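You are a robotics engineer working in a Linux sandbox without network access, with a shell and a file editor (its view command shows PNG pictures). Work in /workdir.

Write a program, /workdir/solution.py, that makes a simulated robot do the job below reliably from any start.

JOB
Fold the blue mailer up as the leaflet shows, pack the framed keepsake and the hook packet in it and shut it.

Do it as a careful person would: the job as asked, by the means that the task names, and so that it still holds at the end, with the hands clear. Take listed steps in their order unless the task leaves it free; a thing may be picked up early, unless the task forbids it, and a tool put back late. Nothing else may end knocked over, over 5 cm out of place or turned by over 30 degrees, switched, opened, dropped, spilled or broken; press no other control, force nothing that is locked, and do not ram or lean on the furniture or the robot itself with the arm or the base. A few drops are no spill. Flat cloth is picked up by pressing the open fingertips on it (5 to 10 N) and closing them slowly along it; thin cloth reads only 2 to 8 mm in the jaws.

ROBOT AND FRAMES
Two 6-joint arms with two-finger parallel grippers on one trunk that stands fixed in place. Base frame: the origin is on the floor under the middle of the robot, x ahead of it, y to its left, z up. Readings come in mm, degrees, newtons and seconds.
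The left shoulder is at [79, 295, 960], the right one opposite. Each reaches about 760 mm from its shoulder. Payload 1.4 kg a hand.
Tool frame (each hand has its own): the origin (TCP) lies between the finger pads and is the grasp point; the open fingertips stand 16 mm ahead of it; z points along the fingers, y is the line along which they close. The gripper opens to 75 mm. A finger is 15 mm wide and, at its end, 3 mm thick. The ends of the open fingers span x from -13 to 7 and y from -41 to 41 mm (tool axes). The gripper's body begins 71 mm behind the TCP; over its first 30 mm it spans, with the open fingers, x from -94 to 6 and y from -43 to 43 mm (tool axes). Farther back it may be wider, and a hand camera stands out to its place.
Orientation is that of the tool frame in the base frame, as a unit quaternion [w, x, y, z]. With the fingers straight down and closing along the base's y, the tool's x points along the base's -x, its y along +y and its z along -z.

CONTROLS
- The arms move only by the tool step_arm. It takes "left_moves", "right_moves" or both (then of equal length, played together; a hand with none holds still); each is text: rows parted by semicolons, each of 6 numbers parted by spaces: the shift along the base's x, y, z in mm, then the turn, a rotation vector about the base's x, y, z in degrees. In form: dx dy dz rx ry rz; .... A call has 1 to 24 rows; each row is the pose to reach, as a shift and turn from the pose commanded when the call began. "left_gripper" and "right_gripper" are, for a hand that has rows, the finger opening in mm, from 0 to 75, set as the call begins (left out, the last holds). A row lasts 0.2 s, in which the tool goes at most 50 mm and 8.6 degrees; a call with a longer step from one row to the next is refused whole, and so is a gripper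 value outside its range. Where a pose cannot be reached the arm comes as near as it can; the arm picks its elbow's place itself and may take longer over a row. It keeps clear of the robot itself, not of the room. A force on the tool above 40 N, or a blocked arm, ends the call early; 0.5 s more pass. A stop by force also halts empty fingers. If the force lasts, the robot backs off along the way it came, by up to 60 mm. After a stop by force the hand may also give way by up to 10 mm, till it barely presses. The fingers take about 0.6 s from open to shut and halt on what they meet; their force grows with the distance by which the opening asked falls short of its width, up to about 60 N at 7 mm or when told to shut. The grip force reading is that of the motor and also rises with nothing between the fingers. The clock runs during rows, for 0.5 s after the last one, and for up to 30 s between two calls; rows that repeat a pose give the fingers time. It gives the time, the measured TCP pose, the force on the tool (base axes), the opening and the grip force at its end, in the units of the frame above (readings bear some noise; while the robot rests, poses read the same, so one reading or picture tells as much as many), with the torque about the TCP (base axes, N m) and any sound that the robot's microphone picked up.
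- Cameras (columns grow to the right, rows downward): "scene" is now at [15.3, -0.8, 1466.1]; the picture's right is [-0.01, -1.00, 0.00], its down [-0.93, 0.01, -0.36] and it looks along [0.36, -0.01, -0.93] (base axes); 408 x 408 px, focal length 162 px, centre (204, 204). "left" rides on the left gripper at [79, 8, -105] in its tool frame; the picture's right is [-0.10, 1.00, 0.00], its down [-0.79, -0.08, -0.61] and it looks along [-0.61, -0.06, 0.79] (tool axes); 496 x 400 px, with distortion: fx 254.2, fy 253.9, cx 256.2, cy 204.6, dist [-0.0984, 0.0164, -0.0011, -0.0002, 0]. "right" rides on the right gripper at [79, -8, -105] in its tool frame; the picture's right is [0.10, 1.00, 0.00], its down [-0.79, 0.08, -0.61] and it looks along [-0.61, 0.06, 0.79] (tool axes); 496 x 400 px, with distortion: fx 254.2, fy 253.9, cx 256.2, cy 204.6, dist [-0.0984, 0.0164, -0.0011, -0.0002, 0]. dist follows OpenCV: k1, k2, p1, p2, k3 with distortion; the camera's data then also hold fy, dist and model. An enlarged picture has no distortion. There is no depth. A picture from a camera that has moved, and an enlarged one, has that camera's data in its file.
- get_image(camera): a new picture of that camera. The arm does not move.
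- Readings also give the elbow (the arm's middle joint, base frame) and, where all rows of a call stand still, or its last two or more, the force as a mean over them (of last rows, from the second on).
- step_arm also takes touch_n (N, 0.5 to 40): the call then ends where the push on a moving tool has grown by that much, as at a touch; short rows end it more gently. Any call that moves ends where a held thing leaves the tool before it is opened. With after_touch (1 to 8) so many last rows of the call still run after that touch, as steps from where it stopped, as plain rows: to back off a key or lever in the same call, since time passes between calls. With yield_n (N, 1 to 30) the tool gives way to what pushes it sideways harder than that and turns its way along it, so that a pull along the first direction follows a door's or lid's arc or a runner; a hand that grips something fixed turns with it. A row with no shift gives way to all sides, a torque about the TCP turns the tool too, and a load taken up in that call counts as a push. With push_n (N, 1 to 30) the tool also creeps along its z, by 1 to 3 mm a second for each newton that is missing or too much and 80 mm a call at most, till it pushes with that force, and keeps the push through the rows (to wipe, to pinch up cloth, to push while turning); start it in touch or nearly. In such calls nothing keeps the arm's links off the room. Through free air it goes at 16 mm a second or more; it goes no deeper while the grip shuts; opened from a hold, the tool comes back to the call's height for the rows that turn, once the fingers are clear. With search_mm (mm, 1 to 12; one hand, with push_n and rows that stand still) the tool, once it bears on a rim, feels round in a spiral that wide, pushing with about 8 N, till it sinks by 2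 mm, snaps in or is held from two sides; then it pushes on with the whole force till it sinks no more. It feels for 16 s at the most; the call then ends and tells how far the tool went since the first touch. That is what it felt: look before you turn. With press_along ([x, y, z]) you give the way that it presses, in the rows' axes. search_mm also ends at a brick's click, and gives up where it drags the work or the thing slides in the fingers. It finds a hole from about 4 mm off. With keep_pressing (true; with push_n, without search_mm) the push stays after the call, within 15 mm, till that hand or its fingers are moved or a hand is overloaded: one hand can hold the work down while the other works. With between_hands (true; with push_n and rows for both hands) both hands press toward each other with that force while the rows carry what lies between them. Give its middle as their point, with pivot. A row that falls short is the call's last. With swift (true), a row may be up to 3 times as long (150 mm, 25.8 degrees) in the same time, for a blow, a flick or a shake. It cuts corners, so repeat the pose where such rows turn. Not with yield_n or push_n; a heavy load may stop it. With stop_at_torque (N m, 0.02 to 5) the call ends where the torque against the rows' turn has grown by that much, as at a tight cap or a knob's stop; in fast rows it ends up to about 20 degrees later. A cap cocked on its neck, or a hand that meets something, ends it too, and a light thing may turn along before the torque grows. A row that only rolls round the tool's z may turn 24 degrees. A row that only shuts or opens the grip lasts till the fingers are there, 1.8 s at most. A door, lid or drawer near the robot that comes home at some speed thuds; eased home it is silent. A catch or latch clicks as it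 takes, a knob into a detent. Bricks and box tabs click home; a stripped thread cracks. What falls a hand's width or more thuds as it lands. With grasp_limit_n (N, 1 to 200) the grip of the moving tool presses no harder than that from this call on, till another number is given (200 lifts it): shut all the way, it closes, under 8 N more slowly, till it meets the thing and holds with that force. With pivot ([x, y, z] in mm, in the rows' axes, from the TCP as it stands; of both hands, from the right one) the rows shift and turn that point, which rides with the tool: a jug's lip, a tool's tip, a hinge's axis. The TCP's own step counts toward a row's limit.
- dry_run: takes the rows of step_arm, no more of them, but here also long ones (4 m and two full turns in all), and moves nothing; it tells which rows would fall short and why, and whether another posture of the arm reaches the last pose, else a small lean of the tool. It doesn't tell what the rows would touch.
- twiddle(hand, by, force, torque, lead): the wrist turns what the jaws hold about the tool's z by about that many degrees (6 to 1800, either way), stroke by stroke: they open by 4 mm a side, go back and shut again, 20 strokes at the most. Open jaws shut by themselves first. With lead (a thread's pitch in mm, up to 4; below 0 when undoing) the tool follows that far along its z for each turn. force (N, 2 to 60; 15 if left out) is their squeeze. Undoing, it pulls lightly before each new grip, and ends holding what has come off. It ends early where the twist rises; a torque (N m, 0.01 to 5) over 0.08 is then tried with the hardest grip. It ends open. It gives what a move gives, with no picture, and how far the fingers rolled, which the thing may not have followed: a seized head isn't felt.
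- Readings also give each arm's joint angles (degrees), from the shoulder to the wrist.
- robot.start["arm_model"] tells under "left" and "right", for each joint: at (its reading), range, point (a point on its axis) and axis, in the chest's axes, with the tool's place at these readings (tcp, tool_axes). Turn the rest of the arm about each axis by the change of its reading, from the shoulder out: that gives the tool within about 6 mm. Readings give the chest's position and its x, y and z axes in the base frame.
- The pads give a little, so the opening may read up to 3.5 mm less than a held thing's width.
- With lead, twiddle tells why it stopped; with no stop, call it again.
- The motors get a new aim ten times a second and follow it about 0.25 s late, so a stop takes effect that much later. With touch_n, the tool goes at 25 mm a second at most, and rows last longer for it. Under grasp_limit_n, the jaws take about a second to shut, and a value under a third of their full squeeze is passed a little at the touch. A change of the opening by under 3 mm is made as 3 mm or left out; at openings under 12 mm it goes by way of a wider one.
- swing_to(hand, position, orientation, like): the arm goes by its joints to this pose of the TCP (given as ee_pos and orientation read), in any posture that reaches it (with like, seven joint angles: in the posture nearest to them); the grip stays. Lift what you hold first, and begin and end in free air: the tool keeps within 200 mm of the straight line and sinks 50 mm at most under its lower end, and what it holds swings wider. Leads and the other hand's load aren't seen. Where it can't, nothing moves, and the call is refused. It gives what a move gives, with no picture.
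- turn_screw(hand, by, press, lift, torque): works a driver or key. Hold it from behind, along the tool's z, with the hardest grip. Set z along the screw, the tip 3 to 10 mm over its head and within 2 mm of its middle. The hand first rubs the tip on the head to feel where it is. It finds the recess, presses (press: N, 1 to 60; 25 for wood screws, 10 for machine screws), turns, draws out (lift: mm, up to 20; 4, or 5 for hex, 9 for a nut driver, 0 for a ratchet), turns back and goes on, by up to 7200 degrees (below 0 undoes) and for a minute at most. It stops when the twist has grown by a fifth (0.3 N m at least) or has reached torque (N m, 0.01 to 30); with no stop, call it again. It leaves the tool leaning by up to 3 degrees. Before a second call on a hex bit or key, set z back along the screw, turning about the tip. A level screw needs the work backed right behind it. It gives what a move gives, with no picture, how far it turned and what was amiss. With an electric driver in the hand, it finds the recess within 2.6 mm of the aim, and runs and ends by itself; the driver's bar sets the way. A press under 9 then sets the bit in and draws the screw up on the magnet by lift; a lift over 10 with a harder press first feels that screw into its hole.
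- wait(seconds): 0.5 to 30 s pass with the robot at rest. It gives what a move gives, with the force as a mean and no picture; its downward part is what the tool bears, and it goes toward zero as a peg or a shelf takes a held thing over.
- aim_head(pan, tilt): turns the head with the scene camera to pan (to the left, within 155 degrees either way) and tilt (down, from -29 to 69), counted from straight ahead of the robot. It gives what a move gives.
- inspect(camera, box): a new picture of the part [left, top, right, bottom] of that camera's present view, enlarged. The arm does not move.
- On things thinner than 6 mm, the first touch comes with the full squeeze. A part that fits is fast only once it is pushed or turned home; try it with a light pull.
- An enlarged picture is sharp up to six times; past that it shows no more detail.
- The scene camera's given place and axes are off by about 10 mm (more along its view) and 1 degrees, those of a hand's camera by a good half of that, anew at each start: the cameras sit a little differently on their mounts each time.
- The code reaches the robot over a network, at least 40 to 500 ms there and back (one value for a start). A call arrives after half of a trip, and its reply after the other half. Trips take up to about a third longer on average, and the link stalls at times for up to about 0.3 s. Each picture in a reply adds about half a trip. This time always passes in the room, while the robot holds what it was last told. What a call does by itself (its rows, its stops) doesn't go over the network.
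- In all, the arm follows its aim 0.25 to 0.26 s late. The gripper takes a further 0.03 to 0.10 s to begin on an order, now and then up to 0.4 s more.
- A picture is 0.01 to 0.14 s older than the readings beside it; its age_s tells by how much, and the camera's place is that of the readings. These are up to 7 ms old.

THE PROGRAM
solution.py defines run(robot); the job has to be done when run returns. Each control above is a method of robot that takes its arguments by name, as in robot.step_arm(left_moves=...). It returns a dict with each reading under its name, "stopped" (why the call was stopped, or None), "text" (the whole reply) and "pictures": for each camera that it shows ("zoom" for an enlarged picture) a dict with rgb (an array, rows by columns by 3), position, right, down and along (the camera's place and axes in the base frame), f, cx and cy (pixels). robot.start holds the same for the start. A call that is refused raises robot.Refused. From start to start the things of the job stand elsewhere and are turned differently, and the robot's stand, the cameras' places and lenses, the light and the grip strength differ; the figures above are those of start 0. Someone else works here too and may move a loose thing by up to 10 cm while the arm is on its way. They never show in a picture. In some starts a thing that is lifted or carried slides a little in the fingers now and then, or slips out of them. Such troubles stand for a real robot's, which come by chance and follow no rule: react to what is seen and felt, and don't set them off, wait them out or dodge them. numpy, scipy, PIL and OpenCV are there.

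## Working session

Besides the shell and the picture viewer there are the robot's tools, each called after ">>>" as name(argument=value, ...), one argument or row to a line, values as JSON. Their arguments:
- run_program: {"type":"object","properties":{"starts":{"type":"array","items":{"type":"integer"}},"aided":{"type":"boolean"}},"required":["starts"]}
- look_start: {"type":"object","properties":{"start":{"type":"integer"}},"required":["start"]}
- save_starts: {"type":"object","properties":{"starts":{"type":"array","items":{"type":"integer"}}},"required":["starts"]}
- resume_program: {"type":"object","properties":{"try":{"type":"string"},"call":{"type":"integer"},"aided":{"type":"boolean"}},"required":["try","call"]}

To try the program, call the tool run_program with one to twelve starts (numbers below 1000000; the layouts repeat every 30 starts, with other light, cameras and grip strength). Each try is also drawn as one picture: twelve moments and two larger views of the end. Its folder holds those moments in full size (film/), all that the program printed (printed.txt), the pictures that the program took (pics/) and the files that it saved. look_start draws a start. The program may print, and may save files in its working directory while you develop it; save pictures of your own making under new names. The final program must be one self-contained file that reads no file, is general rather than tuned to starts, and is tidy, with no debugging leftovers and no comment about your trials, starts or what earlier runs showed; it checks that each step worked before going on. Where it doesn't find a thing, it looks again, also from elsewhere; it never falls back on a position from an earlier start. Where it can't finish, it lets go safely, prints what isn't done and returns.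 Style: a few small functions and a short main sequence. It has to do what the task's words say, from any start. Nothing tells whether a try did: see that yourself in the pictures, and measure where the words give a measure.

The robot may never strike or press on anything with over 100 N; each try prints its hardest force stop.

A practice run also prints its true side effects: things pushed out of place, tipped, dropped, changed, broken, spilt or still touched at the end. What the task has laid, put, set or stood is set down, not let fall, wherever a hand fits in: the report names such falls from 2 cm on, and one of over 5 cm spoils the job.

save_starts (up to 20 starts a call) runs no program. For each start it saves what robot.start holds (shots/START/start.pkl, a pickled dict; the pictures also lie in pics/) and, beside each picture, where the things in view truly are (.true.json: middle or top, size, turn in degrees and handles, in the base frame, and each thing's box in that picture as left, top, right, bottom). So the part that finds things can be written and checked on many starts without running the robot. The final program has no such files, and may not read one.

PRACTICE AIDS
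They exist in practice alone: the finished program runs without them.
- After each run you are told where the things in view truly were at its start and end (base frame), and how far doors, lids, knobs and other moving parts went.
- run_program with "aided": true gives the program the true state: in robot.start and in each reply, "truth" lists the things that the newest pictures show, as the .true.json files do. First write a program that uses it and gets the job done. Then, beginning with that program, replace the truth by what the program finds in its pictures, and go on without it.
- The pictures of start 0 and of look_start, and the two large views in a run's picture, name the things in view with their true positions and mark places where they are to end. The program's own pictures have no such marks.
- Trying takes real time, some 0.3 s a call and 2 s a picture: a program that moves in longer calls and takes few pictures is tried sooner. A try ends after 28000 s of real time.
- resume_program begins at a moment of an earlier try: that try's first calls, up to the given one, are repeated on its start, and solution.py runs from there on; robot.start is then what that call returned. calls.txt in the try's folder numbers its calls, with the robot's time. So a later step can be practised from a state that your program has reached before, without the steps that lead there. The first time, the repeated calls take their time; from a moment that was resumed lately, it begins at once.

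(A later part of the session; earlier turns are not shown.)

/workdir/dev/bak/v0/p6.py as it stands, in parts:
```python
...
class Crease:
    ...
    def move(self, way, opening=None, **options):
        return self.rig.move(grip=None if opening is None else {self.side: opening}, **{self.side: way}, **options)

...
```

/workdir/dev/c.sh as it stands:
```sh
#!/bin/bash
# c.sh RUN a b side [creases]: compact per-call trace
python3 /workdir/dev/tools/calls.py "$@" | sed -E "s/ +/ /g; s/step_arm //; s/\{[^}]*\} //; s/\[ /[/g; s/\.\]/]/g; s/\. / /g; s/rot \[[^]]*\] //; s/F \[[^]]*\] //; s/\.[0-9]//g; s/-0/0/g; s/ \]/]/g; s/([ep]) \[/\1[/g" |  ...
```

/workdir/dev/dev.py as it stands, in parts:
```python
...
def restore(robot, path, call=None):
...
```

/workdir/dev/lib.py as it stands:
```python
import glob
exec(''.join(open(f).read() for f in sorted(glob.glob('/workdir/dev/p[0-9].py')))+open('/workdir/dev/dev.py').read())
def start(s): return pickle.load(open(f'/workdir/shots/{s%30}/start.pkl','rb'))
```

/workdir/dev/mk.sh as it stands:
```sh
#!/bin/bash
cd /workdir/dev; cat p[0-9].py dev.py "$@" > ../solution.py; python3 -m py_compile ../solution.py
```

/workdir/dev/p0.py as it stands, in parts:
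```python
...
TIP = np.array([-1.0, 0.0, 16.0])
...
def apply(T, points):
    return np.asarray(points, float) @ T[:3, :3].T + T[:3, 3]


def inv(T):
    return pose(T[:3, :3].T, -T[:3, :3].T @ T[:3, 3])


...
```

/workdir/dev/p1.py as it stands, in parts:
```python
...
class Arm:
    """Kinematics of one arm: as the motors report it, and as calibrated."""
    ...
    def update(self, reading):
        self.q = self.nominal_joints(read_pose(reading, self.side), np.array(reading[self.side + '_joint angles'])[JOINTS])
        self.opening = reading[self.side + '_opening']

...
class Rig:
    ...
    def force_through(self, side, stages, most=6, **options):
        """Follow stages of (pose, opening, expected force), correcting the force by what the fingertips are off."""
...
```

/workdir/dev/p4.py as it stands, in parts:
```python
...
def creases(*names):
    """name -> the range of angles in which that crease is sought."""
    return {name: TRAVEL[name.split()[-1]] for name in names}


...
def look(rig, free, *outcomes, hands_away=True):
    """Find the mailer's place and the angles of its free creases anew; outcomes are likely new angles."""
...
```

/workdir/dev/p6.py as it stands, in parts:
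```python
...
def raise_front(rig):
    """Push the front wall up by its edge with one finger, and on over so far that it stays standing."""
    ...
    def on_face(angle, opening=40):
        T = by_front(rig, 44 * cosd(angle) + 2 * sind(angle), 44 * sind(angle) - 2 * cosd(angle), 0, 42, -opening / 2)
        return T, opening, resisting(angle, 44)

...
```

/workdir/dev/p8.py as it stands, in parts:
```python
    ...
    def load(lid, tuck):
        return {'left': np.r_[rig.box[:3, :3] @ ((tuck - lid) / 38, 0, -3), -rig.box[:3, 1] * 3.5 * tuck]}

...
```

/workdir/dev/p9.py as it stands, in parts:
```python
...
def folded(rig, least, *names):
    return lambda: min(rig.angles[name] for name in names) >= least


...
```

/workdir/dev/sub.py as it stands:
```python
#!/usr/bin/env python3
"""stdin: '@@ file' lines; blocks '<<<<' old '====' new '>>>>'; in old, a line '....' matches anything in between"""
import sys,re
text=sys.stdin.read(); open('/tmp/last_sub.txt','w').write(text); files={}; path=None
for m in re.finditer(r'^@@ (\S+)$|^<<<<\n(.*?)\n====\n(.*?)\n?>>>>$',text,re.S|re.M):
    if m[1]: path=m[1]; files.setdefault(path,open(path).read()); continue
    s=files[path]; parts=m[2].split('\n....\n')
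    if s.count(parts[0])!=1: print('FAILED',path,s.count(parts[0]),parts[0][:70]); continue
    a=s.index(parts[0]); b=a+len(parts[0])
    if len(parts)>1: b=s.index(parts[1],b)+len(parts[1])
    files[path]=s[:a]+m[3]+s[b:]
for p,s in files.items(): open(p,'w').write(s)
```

```bash
cd /workdir/dev && cat p4.py p5.py && ./c.sh 063_start240 168 184 left front
```

```text
# ---------------------------------------------------------------- tracking the mailer

def cut_edges(name):
    """For each side of a panel's outline, whether it is a cut edge (brown) rather than a crease."""
    outline = np.array(PANELS[name][3], float)
    ends = np.stack([outline, np.roll(outline, -1, 0)])
    creases = [(at, axis) for other, (parent, at, axis, _) in PANELS.items() if parent and name in (other, parent)]
    return ~np.any([(np.abs((ends - at) @ (-axis[1], axis[0])) < 0.1).all(0) for at, axis in creases], axis=0)


CUTS = {name: cut_edges(name) for name in PANELS}
TRAVEL = {'front': (0, 115), 'back': (0, 115), 'ear': (-20, 115), 'outer': (0, 95), 'rim': (0, 100), 'inner': (0, 105),
          'wing': (-15, 115), 'lid': (-20, 30), 'tuck': (-10, 100)}


def creases(*names):
    """name -> the range of angles in which that crease is sought."""
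    return {name: TRAVEL[name.split()[-1]] for name in names}


def draw_mailer(view, box, angles):
    """What the view would show of the mailer: 1 on its blue faces, 0 on its cut edges and around it."""
    canvas, drawn = np.zeros(2 * np.array(view.rgb.shape[:2]), np.uint8), []
    for name, frame in panel_frames(box, angles).items():
        outline = np.array(PANELS[name][3], float)
        up = np.sign((view.pose[:3, 3] - frame[:3, 3]) @ frame[:3, 2]) * CARD / 2
        corners = apply(frame, [np.c_[outline, np.full(len(outline), z)] for z in (up, -up)])
        drawn.append((corners[..., 2].mean(), name, np.round((view.project(corners) * 2 + 0.5) * 8).astype(np.int32)))
    for _, name, (near, far) in sorted(drawn, key=lambda item: item[0]):
        sides = np.stack([near, np.roll(near, -1, 0), np.roll(far, -1, 0), far], axis=1)
        for side, cut in zip(sides, CUTS[name]):
            cv2.fillConvexPoly(canvas, side, 0 if cut else 255, shift=3)
        cv2.fillPoly(canvas, [near], 255, shift=3)
    return cv2.resize(canvas, view.rgb.shape[1::-1], interpolation=cv2.INTER_AREA).astype(np.float32) / 255


def arm_mask(rig, view):
    """1 where an arm may be in the view."""
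    def block(low, high):
        return np.array(np.meshgrid(*zip(low, high))).reshape(3, -1).T

    mask, ball = np.zeros(view.rgb.shape[:2], np.uint8), np.vstack([np.eye(3), -np.eye(3), block((-0.6,) * 3, (0.6,) * 3)])
    for arm in rig.arms.values():
        T, (_, joints, axes), wide = arm.true(), arm.chain(arm.q), arm.opening / 2
        parts = [np.vstack([joints[a] + 66 * ball, joints[b] + 66 * ball]) for a, b in ((1, 2), (2, 3), (3, 5))]
        parts.append(np.vstack([joints[4] + 50 * ball, joints[4] + SIDES[arm.side] * 45 * axes[4] + 50 * ball]))
        parts += [apply(T, np.vstack(blocks)) for blocks in (
            [block((-14, -wide - 7, 19), (11, wide + 7, 19)), block((-98, -wide - 32, -60), (12, wide + 32, -60))],
            [block((-102, -max(52, wide + 32), -60), (16, max(52, wide + 32), -125)), (-44, 0, -200) + 45 * ball],
            [(87, 0, -115) + 36 * ball, (-20, 0, -150) + 20 * ball])]
        for part in parts:
            cv2.fillConvexPoly(mask, cv2.convexHull(np.round(view.project(part)).astype(np.int32)), 1)
    return mask


def blueness(view):
    """From 0 on the table to 1 on the mailer, whatever the light's colour."""
    smooth = cv2.GaussianBlur(view.rgb.astype(np.float32), (0, 0), 0.6)
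    ratio = (smooth[..., 2] - smooth[..., 0]) / (smooth[..., 2] + smooth[..., 0] + 10)
    light = smooth[..., 1] > np.percentile(smooth[..., 1], 70)
    table, card = np.median(ratio[light]), np.percentile(ratio, 95)
    return np.clip((ratio - table) / max(card - table, 0.3) * 2 - 0.25, 0, 1)


def fit_mailer(view, hidden, box, angles, free):
    """Fit the mailer's place and the angles of the free creases to a view.

    Returns its pose, the angles, and the share of its picture that is left unexplained.
    """
    seen = blueness(view)
    patches = cv2.morphologyEx((seen > 0.5).astype(np.uint8), cv2.MORPH_CLOSE, np.ones((7, 7)))
    holes = cv2.dilate((ndimage.binary_fill_holes(patches | hidden) > (patches | hidden)).astype(np.uint8), np.ones((3, 3)))
    known = (1 - (hidden | holes)).astype(np.float32)
    limits = np.array([(-150, 150), (-150, 150), (-90, 90), *free.values()], float).T
    steps = np.r_[1, 1, 0.5, np.full(len(free), 1.5)]
    guess = x = np.clip([0, 0, 0] + [angles.get(name, 0) for name in free], *limits)

    def state(x):
        return box @ pose(rot(z=x[2]), (*x[:2], 0)), {**angles, **dict(zip(free, x[3:]))}

    def error(x, blur):
        every = max(2, int(blur))
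        return cv2.GaussianBlur((draw_mailer(view, *state(x)) - seen) * known, (0, 0), blur)[::every, ::every].ravel()

    def refine(x, blur, count):
        for _ in range(4):
            now = error(x, blur)
            J = np.array([error(x + d, blur) - error(x - d, blur) for d in np.diag(steps)[:count]]) / 2
            weighted, stay = J / (1 + (now / 0.6) ** 2), np.where(np.arange(count) < 3, 1e-4, 0.02 / blur ** 2)
            change = np.linalg.solve(weighted @ J.T + np.diag(stay), -weighted @ now - stay * ((x - guess) / steps)[:count])
            x = np.clip(x + np.r_[np.clip(change, -12, 12), np.zeros(len(x) - count)] * steps, *limits)
            if np.abs(change).max() < 0.2:
                break
        return x

    def scan(x):
        for i in range(3, len(x)):
            tries = [np.r_[x[:i], angle, x[i + 1:]] for angle in np.r_[x[i], np.arange(*limits[:, i], 3)]]
            x = min(tries, key=lambda y: (error(y, 1.5) ** 2).sum() + 0.01 * abs(y[i] - guess[i]))
        return x

    x = refine(refine(x, 10, 3), 4, 3)
    for blur in (3, 1.2):
        x = refine(scan(x), blur, len(x))
    drawn = draw_mailer(view, *state(x))
    near = cv2.dilate(drawn, np.ones((41, 41))) * known
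    wrong = cv2.morphologyEx((np.abs(drawn - seen) * near > 0.6).astype(np.uint8), cv2.MORPH_OPEN, np.ones((5, 5)))
    return *state(x), wrong.sum() / max((drawn * known).sum(), 1)


def search_mailer(view, hidden, box, angles):
    """The pose round about the known one at which the mailer would cover most of the blue in a view."""
    score = (2 * blueness(view) - 1) * (1 - hidden)
    poses = [box @ pose(rot(z=yaw), (u, v, 0)) for u in range(-140, 141, 35) for v in range(-140, 141, 35) for yaw in range(-45, 46, 15)]
    return max(poses, key=lambda T: (draw_mailer(view, T, angles) * score).sum())


def look(rig, free, *outcomes, hands_away=True):
    """Find the mailer's place and the angles of its free creases anew; outcomes are likely new angles."""
    if hands_away:
        park(rig)
    guesses = [{**rig.angles, **outcome} for outcome in (*outcomes, {}) if set(outcome) <= set(free)]
    corners, fits = np.vstack([mailer_corners(rig.box, angles) for angles in guesses]), []
    for wide in (False, True):
        view = head_view(rig, corners, 170 if wide else 45)
        hidden = arm_mask(rig, view)
        for angles in guesses:
            box = search_mailer(view, hidden, rig.box, angles) if wide else rig.box
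            fits.append(fit_mailer(view, hidden, box, angles, free))
            if fits[-1][2] < 0.004:
                break
        box, angles, unexplained = min(fits, key=lambda fit: fit[2])
        if unexplained < 0.025:
            break
    if unexplained > 0.15:
        raise GiveUp('keeping sight of the mailer')
    rig.box, rig.angles = box, angles
    if wide:
        rig.box, rig.angles, _ = fit_mailer(view := head_view(rig, mailer_corners(box, angles), 45), arm_mask(rig, view), box, angles, free)


def confirm(rig):
    """With a hand about to touch the mailer, make sure that it is still where it was seen."""
    view = head_view(rig, mailer_corners(rig.box, rig.angles), 45)
    box, _, unexplained = fit_mailer(view, arm_mask(rig, view), rig.box, rig.angles, {})
    if (np.abs(place_of(inv(rig.box) @ box)) > (7, 7, 3.5)).any() or unexplained > 0.2:
        raise Mishap('the mailer is no longer where it was')


# ---------------------------------------------------------------- the table

MAP_CORNER, MAP_SIZE, MAP_STEP = np.array([120, -620]), (800, 1240), 4


def tints(view):
    """Redness, blueness and brightness of each pixel, as logarithms, relative to the bare table."""
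    logs = np.log(cv2.GaussianBlur(view.rgb.astype(np.float32), (0, 0), 0.8) + 4)
    spots = np.round(view.project(np.mgrid[250:700:8, -420:400:8, TABLE:TABLE + 1].reshape(3, -1).T)).astype(int)
    samples = logs[tuple(spots[((spots >= 0) & (spots < logs.shape[1::-1])).all(1)].T[::-1])]
    paleness = samples.min(1)
    logs -= np.median(samples[paleness >= np.percentile(paleness, 75)], axis=0)
    return logs[..., 0] - logs[..., 1], logs[..., 2] - logs[..., 1], logs[..., 1]


def survey(rig):
    """Find the table's front edge, and map how far each place on it is from anything but the mailer."""
    view = head_view(rig, [(200, y, TABLE) for y in (-480, 480)], 20)
    red, blue, bright = tints(view)
    bare = (np.abs(red) < 0.09) & (np.abs(blue) < 0.13) & (bright > -0.6)
    mailer = cv2.dilate(draw_mailer(view, rig.box, rig.angles), np.ones((11, 11))) > 0.5
    bare, covered = (view.from_above(mask.astype(np.uint8), MAP_CORNER, MAP_SIZE, 1 / MAP_STEP, TABLE)
                     for mask in (bare, mailer | (arm_mask(rig, view) > 0)))
    firsts = np.argmax(cv2.erode(bare & ~covered, np.ones((12, 1)), anchor=(0, 0)), axis=0)
    columns = [c for c in range(75, 260) if not covered[max(firsts[c] - 4, 0):firsts[c], c].any()]
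    slope, first = stats.theilslopes(firsts[columns], np.subtract(columns, 185), method='joint')[:2]
    free = bare | covered | (np.arange(len(bare))[:, None] < first + 5 + slope * (np.arange(bare.shape[1]) - 185))
    rig.edge = int(MAP_CORNER[0] + MAP_STEP * first)
    rig.room = MAP_STEP * ndimage.distance_transform_edt(cv2.morphologyEx(free, cv2.MORPH_CLOSE, np.ones((3, 3))))


def room_at(rig, points):
    return ndimage.map_coordinates(rig.room, ((np.asarray(points)[:, :2] - MAP_CORNER) / MAP_STEP).T, order=1, mode='nearest').min()


def best_place(rig, ideal):
    """The pose near the ideal x and y where the mailer stands safely on the table, with room to work round it."""
    corners = mailer_corners(np.eye(4), rig.angles)
    low = corners[corners[:, 2] < 30]
    border = np.vstack([(1 - t) * low + t * low[:, None] for t in (0, 0.25, 0.5)]).reshape(-1, 3)
    border = np.unique(np.round(border / 12) * 12, axis=0)
    hand_room = np.array([(u, low[:, 1].min() - 35, 0) for u in (-40, 0, 40)])

    def cost(place):
        on_way = min(room_at(rig, apply(flat_pose(*(place_of(rig.box) * (1 - t) + t * np.r_[place, 0])), border)) for t in (0.4, 0.7))
        there = room_at(rig, apply(flat_pose(*place, 0), np.vstack([border, hand_room])))
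        return (((place - ideal) / (20, 50)) ** 2).sum() + (max(0, 25 - there) / 4) ** 2 + (max(0, 6 - on_way) / 2) ** 2

    places = [np.array([x, y]) for x in range(max(340, rig.edge + 84), max(430, rig.edge + 100), 8) for y in range(20, 260, 12)]
    return flat_pose(*min(places, key=cost), 0)


# ---------------------------------------------------------------- basic moves

CORNER = np.array([5.0, 0.0, 16.0])   # the fingertips' foremost corner when the hand leans toward its camera
READY = np.array([0, 60, 90, 50, 90, 0.0])
OTHER = {'left': 'right', 'right': 'left'}


def hand(yaw=0.0, roll=0.0, pitch=0.0):
    """Fingers down, then leaned back by pitch and to the right by roll, then turned by yaw."""
    return rot(z=yaw) @ rot(x=roll) @ rot(y=-pitch) @ DOWN


def tool(rig, place, R, point=TIP):
    """The tool pose with one of its points at a place in the mailer's frame."""
    return rig.box @ pose(R, np.asarray(place, float) - R @ point)


def raised(T, height):
    return pose(p=(0, 0, height)) @ T


def on_panel(rig, name, point, **angles):
    """A point of the flat blank, where it now is in the mailer's frame."""
    return apply(panel_frames(np.eye(4), {**rig.angles, **angles})[name], point)


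def aside(rig, side):
    """A tool pose well clear of the mailer, beside it."""
    s = SIDES[side]
    return tool(rig, (-10, 240 * s, 170), hand(0, -s * 25, 15))


def come(rig, side, T=None):
    """Swing a hand to a pose in free air, by default beside the mailer."""
    rig.swing(**{side: rig.arms[side].joints_for(aside(rig, side) if T is None else T, READY)})


def hold_down(rig, side, place, R, force, opening):
    """Press the fingertips on the mailer's floor and leave them there."""
    on = tool(rig, (*place, CARD), R, CORNER)
    come(rig, side)
    rig.move(grip={side: opening}, pace=40, grasp_limit_n=200, **{side: [raised(on, 120), raised(on, 12)]})
    rig.settle(side, within=2)
    confirm(rig)
    rig.move(push={side: (0, 0, -4)}, pace=6, **{side: on})
    rig.move(push={side: (0, 0, -force)}, rows=4, **{side: on})


def hold_floor(rig, side):
    hold_down(rig, side, (-14, 42 * SIDES[side]), hand(-22 * SIDES[side], -6 * SIDES[side], 26), 25, 0)


def relax(rig, side):
    """Take the pressure off a hand, where it is."""
    arm = rig.arms[side]
    rig.move(rows=4, **{side: arm.goal if gap(arm.true(), arm.goal)[0] < 10 else arm.true()})


def stand_back(rig, side):
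    relax(rig, side)
    rig.move(pace=30, **{side: [raised(rig.arms[side].goal, height) for height in (10, 120)]})
    rig.move(pace=40, **{side: aside(rig, side)})


def pinch(rig, side):
    """Shut the fingers on a single layer of card."""
    rig.move(grip={side: 0}, push={side: rig.arms[side].push}, grasp_limit_n=200, hold=4)
    if not 0.8 < rig.arms[side].opening < 5:
        raise Mishap(f'the {side} hand did not get hold of the card')


def withdraw(rig):
    """Put back what is held, take off all pressure, let go of any card and draw both hands back the way they came."""
    if rig.taken_at is not None:
        goal, back, rig.taken_at = rig.arms['right'].goal, rig.taken_at, None
        rig.move(right=[raised(goal, TABLE + 105 - goal[2, 3]), raised(back, 80), back])
        rig.move(grip={'right': 75}, grasp_limit_n=200, hold=3)
    for side, arm in rig.arms.items():
        if arm.push.any():
            relax(rig, side)
    for side, arm in rig.arms.items():
        if np.linalg.norm(apply(inv(rig.box), arm.goal[:3, 3])[:2]) < 400 or arm.goal[2, 3] < TABLE + 100:
            rig.move(grip={side: min(arm.opening + 20, 75)}, grasp_limit_n=200, hold=2)
            back = arm.goal @ pose(p=(0, 0, -45))
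            rig.move(**{side: [back, raised(back, max(0, TABLE + 130 - back[2, 3]))]})


def slide(rig, target):
    """Drag the flat blank to a pose with a fingertip of each hand on its side panels."""
    def at(box, side):
        s = SIDES[side]
        return pose(R := hand(-48 * s, 0, 28), apply(box, (0, 134 * s, CARD)) - R @ CORNER)

    beyond = between(rig.box, target, 1.12)
    rig.swing(**{side: arm.joints_for(raised(at(rig.box, side), 110), READY) for side, arm in rig.arms.items()})
    rig.move(grip=dict.fromkeys(SIDES, 0), grasp_limit_n=200, **{side: raised(at(rig.box, side), 14) for side in SIDES})
    confirm(rig)
    rig.move(push=dict.fromkeys(SIDES, (0, 0, -4)), pace=6, **{side: at(rig.box, side) for side in SIDES})
    rig.move(push=dict.fromkeys(SIDES, (0, 0, -9)), rows=3, **{side: at(rig.box, side) for side in SIDES})
    ways = {side: (at(beyond, side) - at(rig.box, side))[:3, 3] for side in SIDES}
    pull = {side: 4.5 * way / max(np.linalg.norm(way), 10) + (0, 0, -9) for side, way in ways.items()}
    for shares in ([0.1], [0.4, 0.7, 1]):
        rig.move(push=pull, pace=12, **{side: [at(between(rig.box, beyond, t), side) for t in shares] for side in SIDES})
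    rig.move(rows=3, **{side: at(beyond, side) for side in SIDES})
    rig.move(pace=30, **{side: [raised(at(beyond, side), height) for height in (10, 120)] for side in SIDES})
168 [-91 40 52] e[0 0 0] p[0 0 0] o70 ;169 [-91 40 52] e[0 0 0] p[0 0 0] o70 ;170 [-82 39 9] e[-1 0 1] p[0 0 0] o70 ;171 [-75 40 27] e[-9 0 -1] p[1 0 1] o70 ;172 [-64 40 39] e[-15 0 -1] p[2 0 1] o70 ;173 [-44 40 50] e[-14 0 1] p[4 0 0] o70 ;174 [-18 39 51] e[9 -1 2] p[5 0 -2] o56 ;175 [-13 39 47] e[10 -1 1] p[5 0 -3] o40 ;176 [-5 40 41] e[9 0 0] p[3 0 -4] o40 ;177 [-2 40 37] e[5 0 3] p[2 0 -4] o40 ;178 [-3 40 32] e[0 0 3] p[1 0 -6] o40 ;179 [-15 40 24] e[-11 0 -4] p[1 0 -8] o40 ;180 [-15 41 25] e[-11 0 -2] p[2 0 -7] o40 ;181 wait [-15 41 25] e[-11 0 -2] p[2 0 -7] o40 ;182 [-51 43 116] e[1 3 -1] p[0 0 0] o40 ;183 [-52 43 116] e[0 3 -1] p[0 0 0] o40 ;184 [-52 43 116] e[0 3 -1] p[0 0 0] o40 ;
```

```bash
cd /workdir/dev && cat c.sh && cat dev.py && ls tools && ls .. | head -80
```

```text
#!/bin/bash
# c.sh RUN a b side [creases]: compact per-call trace
python3 /workdir/dev/tools/calls.py "$@" | sed -E "s/ +/ /g; s/step_arm //; s/\{[^}]*\} //; s/\[ /[/g; s/\.\]/]/g; s/\. / /g; s/rot \[[^]]*\] //; s/F \[[^]]*\] //; s/\.[0-9]//g; s/-0/0/g; s/ \]/]/g; s/([ep]) \[/\1[/g" | tr '\n' ';'; echo

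# ======== development aids
import pickle, sys, time, os
np.set_printoptions(precision=1, suppress=True, linewidth=170)
class Tee:
    def __init__(s): s.f = open('out.txt', 'w')
    def write(s, x): s.f.write(x); s.f.flush()
    def flush(s): pass
NAMES = {'front wall': 'front', 'back wall': 'back', 'lid': 'lid', 'tuck flap': 'tuck'}
for _s in SIDES:
    NAMES.update({f'{_s} {a}': f'{_s} {b}' for a, b in (('front ear', 'front ear'), ('back ear', 'back ear'), ('outer wall', 'outer'), ('wall top', 'rim'), ('inner wall', 'inner'), ('lid wing', 'wing'))})
SHORT = {n: {'front': 'F', 'back': 'B', 'lid': 'L', 'tuck': 'T'}.get(n) or ''.join(w[0] for w in n.split()) for n in NAMES.values()}
class Dev:
    shown = {}; trace = (); states = {}; head = None
    n = 0; true = {}; truebox = None; things = {}; log = []; fresh = set(); views = []
_call = Rig.call
def dcall(self, name, **kw):
    r = _call(self, name, **kw); Dev.n += 1; Dev.rig = self
    if r.get('sound') or r.get('sounds'): print('   SOUND', Dev.n, r.get('sound') or r.get('sounds'))
    if r.get('stopped'): print('   STOP', Dev.n, r['stopped'])
    elif name == 'step_arm':
        extra = [l for l in r['text'].split('\n') if l and not l.startswith(('t:', 'left_', 'right_', 'chest', 'head pan', 'left joints allow', 'right joints allow', 'stops so far'))]
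        if extra: print('   NOTE', Dev.n, ' | '.join(extra)[:250])
    if r.get('truth'):
        Dev.fresh = set(); A = []; Q = []
        for t in r['truth']:
            n = t['name'].replace('blue mailer ', ''); Dev.things[n] = t
            if n in NAMES:
                Dev.true[NAMES[n]] = t['now']; Dev.fresh.add(NAMES[n])
        m = Dev.things.get('blue mailer')
        if m: Dev.truebox = flat_pose(*m['centre'][:2], m['yaw'] + 90)
    Dev.log.append((Dev.n, name, kw, {k: v for k, v in r.items() if k != 'pictures'}, {s: (a.q.copy(), a.command.copy(), a.goal.copy()) for s, a in self.arms.items()}))
    Dev.states[Dev.n] = pickle.dumps(({k: v for k, v in self.__dict__.items() if k not in ('robot', 'arms', 'reading', 'whole', 'room')}, {s: a.__dict__ for s, a in self.arms.items()}, Dev.n, Dev.true, Dev.things))
    Dev.head = (self.whole.__dict__ if self.whole else None, self.room)
    if name == 'wait' and kw['seconds'] > 3: show(self, 'held', *near_hands(self))
    return r
Rig.call = dcall
def show(rig, tag='', *sides):
    m = Dev.things.get('blue mailer')
    s = '#%d %s | ' % (Dev.n, tag)
    if m:
        d = place_of(inv(rig.box) @ Dev.truebox @ getattr(rig, 'gauge', np.eye(4)))
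        if np.abs(d).max() > 1.5: s += 'd(%d %d %d) ' % tuple(np.round(d))
        if m['tilt'] or m['centre'][2] > 742: s += 'tilt %d z %d ' % (m['tilt'], m['centre'][2] - 741)
        s += ' '.join('%s=%d%s' % (SHORT[n], round(a), '' if n in Dev.fresh else '?') for n in PANELS for a in [Dev.true.get(n, 0)] if abs(a - Dev.shown.get(n, 0)) >= 1.5 or (tag == '' and abs(a) >= 1.5))
        Dev.shown.update({n: a for n, a in Dev.true.items() if abs(a - Dev.shown.get(n, 0)) >= 1.5})
    for h in sides:
        a = rig.arms[h]; Bi = inv(rig.box)
        s += ' | %s %s e%s F%s o%.0f' % (h[0], apply(Bi @ a.true(), TIP), apply(Bi @ a.true(), TIP) - apply(Bi @ a.goal, TIP), np.round(Bi[:3, :3] @ rig.reading[h + '_ft_force']).astype(int), a.opening)
        if np.abs(a.push[:3]).max() > .5: s += ' p%s' % np.round(Bi[:3, :3] @ a.push[:3]).astype(int)
    print(s)
def snap(rig, name, cam='scene', at=(30, 0, 30), radius=190):
    v = head_view(rig, apply(rig.box, at), radius) if cam == 'scene' else hand_view(rig, cam)
    cv2.imwrite(name + '.png', v.rgb[:, :, ::-1])
    pickle.dump((v.__dict__, rig.box, dict(Dev.true), Dev.truebox, {s: (a.true(), a.opening, a.q) for s, a in rig.arms.items()}), open(name + '.pkl', 'wb'))
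    return v
def restore(robot, path, call=None):
    if call is None: st, arms, Dev.n, Dev.true, Dev.things = pickle.load(open('/workdir/runs/' + path, 'rb'))
    else:
        Dev.states, head = pickle.load(open('/workdir/runs/' + path + '/states.pkl', 'rb')); Dev.states = {k: v for k, v in Dev.states.items() if k <= call}
        st, arms, Dev.n, Dev.true, Dev.things = pickle.loads(Dev.states[call]); w = View.__new__(View); w.__dict__.update(head[0]); st.update(whole=w, room=head[1])
    rig = Dev.rig = Rig.__new__(Rig); rig.clicks = 0; rig.taken_at = None; rig.__dict__.update(st); rig.robot = robot; rig.reading = robot.start; rig.arms = {}
    for s, d in arms.items():
        a = Arm.__new__(Arm); a.__dict__.update(d); rig.arms[s] = a; a.__dict__.setdefault('surplus', np.zeros(6))
    m = Dev.things.get('blue mailer')
    if m: Dev.truebox = flat_pose(*m['centre'][:2], m['yaw'] + 90)
    return rig
job = run
def run(robot):
    sys.stdout = Tee(); t = time.time()
    try: main(robot)
    except Exception:
        import traceback; traceback.print_exc(file=sys.stdout)
    finally:
        pickle.dump(Dev.log, open('log.pkl', 'wb')); pickle.dump((Dev.states, Dev.head), open('states.pkl', 'wb')); print('real %.0f s' % (time.time() - t))
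_move = Rig.move
def dmove(self, *a, **kw):
    r = _move(self, *a, **kw)
    if Dev.trace: show(self, '.', *Dev.trace)
    return r
Rig.move = dmove
def sync(rig):
    if not hasattr(rig, 'gauge'): rig.gauge = inv(Dev.truebox) @ rig.box
    rig.box = Dev.truebox @ rig.gauge
    rig.angles.update({n: a for n, a in Dev.true.items()})

def seen(rig, view, box, angles, free, bad):
    """log a vision result against the truth"""
    t = Dev.truebox
    line = '#%d %s bad %.3f' % (Dev.n, 'confirm' if free is None else 'look', bad)
    d = place_of(inv(rig.box) @ box)
    if free is not None: line += ' at %s' % np.round(place_of(box)).astype(int)
    line += ' moved %s' % d
    if t is not None:
        if not hasattr(rig, 'gauge'): rig.gauge = inv(t) @ rig.box
        line += ' err %s' % place_of(inv(t @ rig.gauge) @ box)
        if free is not None: line += ' | ' + ' '.join('%s=%d(%+d%s)' % (SHORT[n], round(angles[n]), round(angles[n] - Dev.true.get(n, 0)), '' if n in Dev.fresh else '?') for n in PANELS if n in free or abs(angles[n] - Dev.true.get(n, 0)) > 6)
    elif free: line += ' | ' + ' '.join('%s=%d' % (SHORT[n], round(angles[n])) for n in free)
    if free is not None or bad > 0.02 or (np.abs(d) > (3, 3, 1.5)).any(): print(line)
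    name = 'v%03d' % Dev.n
    pickle.dump((view.__dict__, rig.box, dict(rig.angles), box, angles, free, dict(Dev.true), t, {s: a.__dict__ for s, a in rig.arms.items()}), open(name + '.pkl', 'wb'))
    im = view.rgb.copy(); im[cv2.Canny((draw_mailer(view, box, angles) * 255).astype(np.uint8), 100, 200) > 0] = (255, 0, 0)
    cv2.imwrite(name + '.png', im[:, :, ::-1])

def spotted(rig, view, name, found):
    t = Dev.things.get(name); line = '#%d %s %s' % (Dev.n, 'hand' if view.dist.any() else 'head', name.split()[1])
    im = view.rgb.copy()
    if found is None: line += ' NOT FOUND'
    else:
        line += ' %s z%d' % (place_of(found), found[2, 3]); a, b, c = GOODS[name]
        cv2.polylines(im, [np.round(view.project(apply(found, [(a/2, b/2, c), (-a/2, b/2, c), (-a/2, -b/2, c), (a/2, -b/2, c)]))).astype(np.int32)], True, (255, 0, 0))
    if t: line += ' true %s %d tilt %s' % (t['centre'], (t['yaw'] + 90 * ('keep' in name)) % 180, t['tilt'])
    print(line); cv2.imwrite('g%03d.png' % Dev.n, im[:, :, ::-1])
    pickle.dump((view.__dict__, Dev.things, {s: a.__dict__ for s, a in rig.arms.items()}, rig.box), open('g%03d.pkl' % Dev.n, 'wb'))

def near_hands(rig):
    return [s for s, a in rig.arms.items() if rig.box is not None and np.linalg.norm(apply(inv(rig.box) @ a.true(), TIP)) < 260]
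def hook(name, after=None, before=None):
    f = globals()[name]
    def g(*a, **kw):
        if before: before(*a, **kw)
        r = f(*a, **kw)
        if after: after(r, *a, **kw)
        return r
    globals()[name] = g
def _fitted(r, view, hidden, box, angles, free):
    caller = sys._getframe(2).f_code.co_name
    seen(Dev.rig, view, r[0], r[1], None if caller == 'confirm' else free, r[2])
hook('fit_mailer', _fitted)
hook('find_good', lambda r, view, name, *a: spotted(Dev.rig, view, name, r))
hook('fit_calibration', lambda r, rig, *a: (print('calibration share %.2f' % r, Dev.n, place_of(rig.box), *[x.offset for x in rig.arms.values()]), rig.__dict__.pop('gauge', 0)))
hook('survey', lambda r, rig: cv2.imwrite('room%d.png' % Dev.n, np.clip(rig.room * 2 + 60 * (rig.room > 0), 0, 255).astype(np.uint8)[::-1, ::-1]))
hook('pinch', lambda r, rig, side: show(rig, 'pinch %.1f' % rig.arms[side].opening, side))
hook('pick', lambda r, rig, *a: show(rig, 'gripped', 'right'))
hook('roll_side', lambda r, rig, *a: show(rig, 'clicks %d' % rig.clicks))
for _n in ('slide', 'carry'):
    hook(_n, before=lambda rig, target: print('position', place_of(rig.box), '->', place_of(target), 'edge', rig.edge))
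_achieve = achieve
def achieve(rig, what, step, *a, **kw):
    def logged(rig):
        print('==', what, Dev.n); step(rig)
    return _achieve(rig, what, logged, *a, **kw)
a.py
calls.py
e.py
fric.py
g1.py
g2.py
g3.py
g4.py
g5.py
j1.py
j2.py
j3.py
j4.py
k1.py
k2.py
k3.py
k4.py
l1.py
pr.py
q.py
s1.py
s2.py
s3.py
s4.py
t1.py
t10.py
t2.py
t3.py
t4.py
t5.py
t6.py
t7.py
t8.py
t9.py
v1.py
v2.py
w1.py
w2.py
w3.py
__pycache__
dev
pics
runs
shots
solution.py
start0
```

```bash
cd /workdir/dev && cat p7.py && cat tools/pr.py
```

```text
# ---------------------------------------------------------------- ears and side walls

EAR_IN = 72
LOCKED = {'outer': 90, 'rim': 81, 'inner': 99, 'front ear': 90, 'back ear': 90}


def push_ear(rig, side, wall, peak):
    """Sweep an ear round with the shut fingers, far enough past square that it stays square."""
    s, t, name = SIDES[side], 1 if wall == 'back' else -1, f'{side} {wall} ear'
    postures = {'front': [(-80, -22, 33), (-80, -14, 45), (-80, 8, 46), (-80, 17, 44)],
                'back': [(-8, 45, 6), (0, 48, 22), (0, 45, 36), (0, 33, 40)]}[wall]

    def at(angle, behind=4, outward=0, up=0):
        height = np.interp(angle, [0, 75, 145], [12, 31, 13])
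        place = apply(panel_frames(np.eye(4), {**rig.angles, name: angle})[name], (t * (61.5 + height), s * 144, -behind))
        yaw, roll, pitch = (np.interp(angle, [0, 45, 90, 140], column) for column in zip(*postures))
        return tool(rig, place + (0, s * outward, up), hand(s * yaw, -s * roll, pitch))

    first = min(rig.angles.get(name, 0), 70) - 8
    come(rig, side)
    rig.move(grip={side: 0}, pace=40, **{side: at(first, 22, 70, 80)})
    rig.move(**{side: [at(first, 22, 50, 15), at(first, 18)]})
    load = panel_frames(rig.box, {**rig.angles, name: peak})[name][:3, 2]
    rig.move(pace=10, push={side: 1.3 * load}, **{side: [at(a) for a in np.linspace(first, peak, 9)]})
    rig.call('wait', seconds=8)
    rig.move(**{side: [at(a) for a in (115, 85, 60)] + [at(60, 15, 40, 80)]})


def fold_ears(rig, side):
    hold_floor(rig, OTHER[side])
    for wall in ('back', 'front'):
        if rig.angles[f'{side} {wall} ear'] < EAR_IN:
            push_ear(rig, side, wall, 146)
    stand_back(rig, OTHER[side])


def bend_sides(rig):
    """Tip the mailer onto each side in turn, which leaves the outer walls standing off the table."""
    grasp = grab_front(rig)
    for side, s in SIDES.items():
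        if rig.angles[f'{side} outer'] < 17:
            rig.move(left=[rolled(rig, 103 * s, a) @ grasp for a in (15, 30, 45)], push={'left': (0, 0, -2)})
            rig.call('wait', seconds=5)
            rig.move(left=[rolled(rig, 103 * s, a) @ grasp for a in (30, 15, 0)])
    let_go_front(rig)


def jaws(rig, side, place, lean, finger=0.0, u=-6, pitch=22):
    """The tool pose, leaning outward, with a point between the fingertips at a place (outward, up) beside the floor."""
    s = SIDES[side]
    return tool(rig, (u, s * place[0], place[1]), hand(0, -s * lean, pitch), TIP + (0, s * finger, 0))


def square_wall(rig, side, wall):
    """Nudge a wall that has sagged outward back upright."""
    s, t = SIDES[side], 1 if wall == 'back' else -1
    R = {'front': hand(-75 * s, 30 * s, 35), 'back': hand(8 * s, -62 * s, -10)}[wall]

    def at(out, v=86, z=42):
        return tool(rig, (t * (63 + out), s * v, z), R, CORNER if wall == 'back' else TIP)

    come(rig, side)
    rig.move(grip={side: 0}, pace=30, **{side: [at(25, 200, 110), at(30, 130, 60), at(28)]})
    rig.move(pace=8, push={side: -t * rig.box[:3, 0]}, hold=2, **{side: at(1 if wall == 'back' else -3)})
    rig.move(pace=30, **{side: [at(25), at(28, 130, 60), at(25, 200, 110)]})


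def on_chain(outer, bend, reach=48):
    """A point (outward, up) on the outside of the inner wall, with the outer wall and both top creases at these angles."""
    legs = ((61.1, outer), (6.7, outer + bend), (reach, outer + 2 * bend), (-2, outer + 2 * bend + 90))
    return np.array([103.2, CARD / 2]) + sum(length * np.array([cosd(a), sind(a)]) for length, a in legs)


def roll_side(rig, side, clicks):
    """Raise an outer wall, roll the inner wall over the ears and squeeze until its tabs are in their slots."""
    def go(way, opening=None, **options):
        rig.move(grip=None if opening is None else {side: opening}, **{side: way}, **options)

    come(rig, side)
    go(jaws(rig, side, (262, 70), 45), 0, pace=40, grasp_limit_n=200)
    go([jaws(rig, side, (250, 22), 45), jaws(rig, side, (217, 18), 45)])
    go([jaws(rig, side, on_chain(a, bend), 45 + a / 5, -2) for a, bend in ((22, 0), (36, 2), (50, 4), (62, 8), (72, 14))], pace=12)
    for opening in (20, 40, 62):
        go(jaws(rig, side, on_chain(72, 14), 60, -opening / 2 - 2), opening, rows=2)
    for outer, bend, height in ((80, 24, 50), (85, 35, 48), (88, 47, 46), (90, 58, 40), (90, 70, 29)):
        lower = np.array([105 + height * cosd(outer), height])
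        out, down = lower - on_chain(outer, bend)
        opening = np.hypot(out, down)
        go(jaws(rig, side, lower, np.degrees(np.arctan2(-down, out)), opening / 2), opening, pace=10, rows=3)
    go(jaws(rig, side, (105, 22), 0, 13), 26, pace=10, rows=3, push={side: (0, 0, -3)})
    astride = jaws(rig, side, (100, 25), 0)
    for squeeze in (12, 16, 20):
        go(astride, 0, hold=6, grasp_limit_n=45)
        go(astride, 14, hold=3, grasp_limit_n=200)
        go(astride, 0, hold=6, grasp_limit_n=squeeze)
        for force in (8, 14, 19, 24):
            if rig.clicks < clicks:
                go(raised(astride, -4), push={side: (0, 0, -force)}, hold=2)
        go(astride, rows=3)
        go(astride, 20, hold=2, grasp_limit_n=200)
        if rig.clicks >= clicks:
            break
    go([jaws(rig, side, (100, 85), 0), aside(rig, side)])


def lock_side(rig, side, clicks):
    """Square the front and back walls, then roll one side wall over their ears until so many clicks have been heard."""
    hold_floor(rig, OTHER[side])
    for wall in ('back', 'front'):
        if rig.angles[wall] < 88 and side == 'right':
            square_wall(rig, side, wall)
    roll_side(rig, side, clicks)
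    stand_back(rig, OTHER[side])
    if rig.clicks >= clicks:
        rig.angles.update({f'{side} {name}': angle for name, angle in LOCKED.items()}, front=89, back=90)
exec(open('/workdir/dev/lib.py').read())
# per prise attempt: opening/front angle after squeeze, tilts and opening steps
for d in sorted(sum([glob.glob('/workdir/runs/'+g) for g in sys.argv[1:]],[])):
    log=pickle.load(open(d+'/log.pkl','rb')); states,_=pickle.load(open(d+'/states.pkl','rb'))
    for i,(n,name,kw,r,arms) in enumerate(log):
        if kw.get('grasp_limit_n')==18 or kw.get('left_gripper')==67:
            out=[]
            for j in range(i,min(i+9,len(log))):
                n2,nm,kw2,r2,_=log[j]
                st,ad,_,true,things=pickle.loads(states[n2])
                if j==i:
                    a=Arm.__new__(Arm); a.__dict__.update(ad['left']); Bi=inv(st['box'])
                    e=apply(Bi@a.true(),TIP)-apply(Bi@a.goal,TIP); tl=turn_of((Bi@a.true())[:3,:3]@(Bi@a.goal)[:3,:3].T)
                    head='y%3d e%s r%s'%(st['box'][1,3],np.round(e).astype(int),np.round(tl).astype(int))
                if kw2.get('grasp_limit_n')==200: break
                if nm=='step_arm': out.append('%d/%d'%(r2['left_opening'],true['front'])+('!' if r2['stopped'] else ''))
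            true=pickle.loads(states[min(n+12,log[-1][0])])[3]
            print(d.split('start')[1],n,head,' '.join(out),'->',round(true['front']))
```

```bash
cd /workdir/dev && cat > tools/rf.py <<'EOF'
exec(open('/workdir/dev/lib.py').read())
# per raise_front: last stages
for d in sorted(sum([glob.glob('/workdir/runs/'+g) for g in sys.argv[1:]],[])):
    log=pickle.load(open(d+'/log.pkl','rb')); states,_=pickle.load(open(d+'/states.pkl','rb'))
    for i,(n,name,kw,r,arms) in enumerate(log):
        if name=='wait' and kw['seconds']==7:
            out=[]
            for j in range(i-6,i):
                n2=log[j][0]
                if n2 not in states: continue
                st,ad,_,true,things=pickle.loads(states[n2])
                a=Arm.__new__(Arm); a.__dict__.update(ad['left']); Bi=inv(st['box'])
                e=apply(Bi@a.true(),TIP)-apply(Bi@a.goal,TIP); p=Bi[:3,:3]@a.push[:3]
                out.append('%d e(%d %d) p(%.1f %.1f)'%(true['front'],round(e[0]),round(e[2]),p[0],p[2]))
            true=pickle.loads(states[min(n+9,log[-1][0])])[3]
            if true.get('back',0)<50: print(d.split('start')[1],n,'x%d y%d'%tuple(st['box'][:2,3]),' | '.join(out[2:]),'->',round(true['front']))
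EOF
python3 tools/rf.py '063*' '062*'
```

```text
217 134 x388 y94 137 e(4 4) p(2.6 -5.5) | 142 e(2 4) p(2.1 -7.3) | 144 e(2 4) p(2.1 -8.7) | 145 e(2 3) p(2.1 -9.0) -> 87
218 116 x439 y218 138 e(0 3) p(3.1 -5.8) | 142 e(-1 5) p(2.9 -7.4) | 143 e(-2 4) p(3.3 -8.9) | 145 e(-1 5) p(3.8 -9.0) -> 87
222 215 x423 y197 136 e(1 2) p(3.1 -4.8) | 139 e(-1 4) p(2.7 -6.0) | 140 e(-2 3) p(3.2 -7.6) | 141 e(-4 1) p(3.6 -8.8) -> 84
223 112 x394 y94 136 e(2 2) p(3.2 -4.5) | 140 e(0 4) p(2.8 -5.8) | 142 e(0 3) p(3.1 -7.6) | 143 e(0 2) p(3.4 -8.9) -> 87
224 190 x397 y108 136 e(-1 2) p(3.7 -4.2) | 140 e(-3 4) p(3.4 -5.7) | 142 e(-3 4) p(3.9 -7.4) | 144 e(-2 3) p(4.3 -9.0) -> 87
226 178 x390 y133 136 e(-1 1) p(3.6 -3.7) | 140 e(-3 3) p(3.3 -5.2) | 141 e(-3 2) p(3.8 -6.9) | 143 e(-2 2) p(4.2 -8.2) -> 86
227 114 x398 y97 136 e(-1 2) p(3.4 -4.3) | 139 e(-3 4) p(3.1 -5.8) | 141 e(-3 3) p(3.7 -7.4) | 142 e(-3 3) p(4.1 -8.9) -> 86
228 187 x392 y161 137 e(0 2) p(3.4 -4.6) | 140 e(-2 4) p(3.1 -6.0) | 142 e(-1 3) p(3.6 -8.0) | 144 e(-1 2) p(3.9 -9.0) -> 87
230 180 x392 y97 136 e(2 1) p(2.9 -4.6) | 139 e(0 4) p(2.4 -5.7) | 141 e(0 2) p(2.7 -7.5) | 142 e(0 2) p(3.0 -8.6) -> 85
232 133 x379 y218 136 e(2 2) p(2.8 -5.6) | 139 e(0 4) p(2.2 -6.9) | 141 e(0 3) p(2.4 -8.5) | 142 e(-1 3) p(2.6 -9.0) -> 85
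233 116 x436 y93 136 e(-2 2) p(3.8 -4.6) | 140 e(-3 4) p(3.7 -6.2) | 142 e(-3 3) p(4.3 -7.8) | 144 e(-2 2) p(4.8 -9.0) -> 87
234 199 x402 y189 135 e(-2 1) p(3.7 -4.3) | 139 e(-3 4) p(3.5 -5.6) | 141 e(-3 3) p(4.1 -7.4) | 143 e(-2 2) p(4.5 -8.9) -> 86
240 181 x383 y155 137 e(5 4) p(1.8 -4.4) | 141 e(1 4) p(1.1 -6.2) | 138 e(-11 -4) p(1.2 -7.5) | 137 e(-11 -3) p(2.0 -6.7) -> 80
240 208 x383 y155 134 e(-8 -4) p(-0.1 -5.1) | 135 e(-13 -2) p(-0.1 -4.6) | 135 e(-13 -2) p(0.9 -4.5) | 135 e(-13 -2) p(1.9 -4.3) -> 80
240 233 x383 y155 135 e(-2 1) p(0.5 -3.5) | 136 e(-11 -1) p(0.3 -4.8) | 137 e(-11 -1) p(1.1 -5.0) | 137 e(-11 -1) p(1.9 -5.2) -> 80
240 260 x383 y155 135 e(-2 1) p(0.5 -3.8) | 136 e(-10 -1) p(0.3 -5.0) | 136 e(-11 -1) p(1.1 -5.2) | 137 e(-10 -1) p(2.0 -5.6) -> 80
240 287 x383 y155 135 e(-4 -1) p(0.3 -3.8) | 135 e(-11 0) p(0.2 -4.4) | 136 e(-11 -1) p(1.1 -4.9) | 137 e(-11 0) p(2.0 -5.3) -> 80
240 312 x383 y155 134 e(-6 -2) p(0.0 -4.3) | 135 e(-12 -2) p(-0.0 -4.7) | 136 e(-12 -1) p(0.9 -4.9) | 136 e(-12 -1) p(1.9 -5.1) -> 80
241 140 x396 y99 137 e(1 1) p(3.3 -4.8) | 140 e(-1 3) p(3.0 -6.2) | 142 e(-2 3) p(3.5 -8.0) | 144 e(-1 2) p(4.0 -9.0) -> 86
242 189 x401 y95 138 e(2 3) p(2.7 -4.9) | 142 e(0 5) p(2.3 -6.6) | 144 e(0 4) p(2.6 -8.5) | 147 e(0 3) p(2.8 -9.0) -> 88
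243 174 x399 y143 137 e(1 2) p(3.0 -4.4) | 141 e(-1 4) p(2.5 -5.9) | 143 e(-1 4) p(2.8 -7.6) | 145 e(-1 3) p(3.2 -9.0) -> 87
245 179 x394 y171 136 e(0 3) p(3.3 -5.3) | 141 e(-1 4) p(3.1 -7.2) | 143 e(-1 4) p(3.5 -8.9) | 145 e(-1 3) p(3.9 -9.0) -> 87
246 134 x393 y101 136 e(2 1) p(3.4 -4.4) | 139 e(0 3) p(2.8 -5.5) | 141 e(0 2) p(3.1 -7.0) | 142 e(1 2) p(3.3 -8.1) -> 85
248 115 x431 y216 136 e(2 3) p(2.5 -5.1) | 141 e(0 5) p(2.0 -6.6) | 142 e(-3 2) p(2.3 -8.2) | 142 e(-3 2) p(2.7 -9.0) -> 85
249 182 x394 y103 136 e(2 2) p(3.5 -4.8) | 140 e(0 4) p(3.0 -6.2) | 142 e(0 3) p(3.3 -7.9) | 143 e(0 3) p(3.4 -9.0) -> 86
251 218 x392 y80 136 e(1 2) p(3.6 -4.8) | 141 e(0 4) p(3.2 -6.2) | 142 e(0 3) p(3.4 -7.8) | 144 e(0 3) p(3.6 -9.0) -> 87
252 181 x417 y198 136 e(2 2) p(3.5 -5.4) | 139 e(-1 5) p(3.0 -6.6) | 141 e(0 4) p(3.5 -8.4) | 142 e(0 3) p(3.8 -9.0) -> 85
263 116 x428 y93 136 e(5 3) p(2.4 -4.2) | 137 e(-2 2) p(1.6 -5.5) | 138 e(-3 1) p(1.9 -6.3) | 139 e(-3 0) p(2.2 -6.9) -> 83
264 115 x393 y174 136 e(0 2) p(3.2 -4.7) | 140 e(-2 4) p(2.9 -6.1) | 142 e(-2 3) p(3.4 -7.9) | 143 e(-2 3) p(3.8 -9.0) -> 87
```

```bash
cd /workdir/dev && ./sub.py <<'EOF'
@@ p6.py
<<<<
    stages = [on_face(88, 70), on_face(100, 55)] + [on_face(angle) for angle in (115, 130, 142, 150, 151, 152)]
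    rig.force_through('left', stages, most=4, pace=6)
    rig.call('wait', seconds=7)
====
    rig.force_through('left', [on_face(88, 70), on_face(100, 55), on_face(115), on_face(130)], most=4, pace=6)
    for angle, force in ((142, (3.3, 0, -4.6)), (151, (4, 0, -9))):
        rig.move(left=on_face(angle)[0], push={'left': rig.box[:3, :3] @ force}, pace=6, rows=4)
    rig.call('wait', seconds=7)
>>>>
@@ p9.py
<<<<
front, folded(rig, 80, 'front'),
====
front, folded(rig, 77, 'front'),
>>>>
EOF
grep -n "==" ../runs/063_start240/out.txt | head -4; grep -n "==" ../runs/063_start263/out.txt | head -4; grep -n "==" ../runs/062_start217/out.txt | head -4
cat > e70.py <<'EOF'
def main(robot):
    run_, call = [(r, c) for r, c in (('063_start240', 158), ('063_start263', 93), ('062_start217', 111))
                  if abs(pickle.load(open('/workdir/runs/' + r + '/log.pkl', 'rb'))[c - 1][3]['t'] - robot.start['t']) < 3][0]
    rig = restore(robot, run_, call)
    raise_front(rig); look(rig, creases('front'), {'front': 84})
EOF
./mk.sh e70.py
```

```text
5:== raising the front wall 141
7:== raising the front wall 158
10:== raising the front wall 188
13:== raising the front wall 215
4:== raising the front wall 76
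6:== raising the front wall 94
9:== raising the back wall 123
17:== folding the right ears in 166
2:== raising the front wall 66
4:== raising the front wall 82
9:== raising the front wall 113
17:== raising the back wall 152
```

```bash
cd /workdir/dev && sed -i "s/('063_start263', 93)/('063_start263', 94)/; s/('062_start217', 111)/('062_start217', 113)/" e70.py && ./mk.sh e70.py && python3 - <<'EOF'
import pickle
for r,c in (('063_start240', 158), ('063_start263', 94), ('062_start217', 113)):
    l=pickle.load(open('/workdir/runs/'+r+'/log.pkl','rb')); print(l[c-1][:2], l[c-1][3].get('t'))
EOF
```

```text
(158, 'inspect') None
(94, 'inspect') None
(113, 'inspect') None
```

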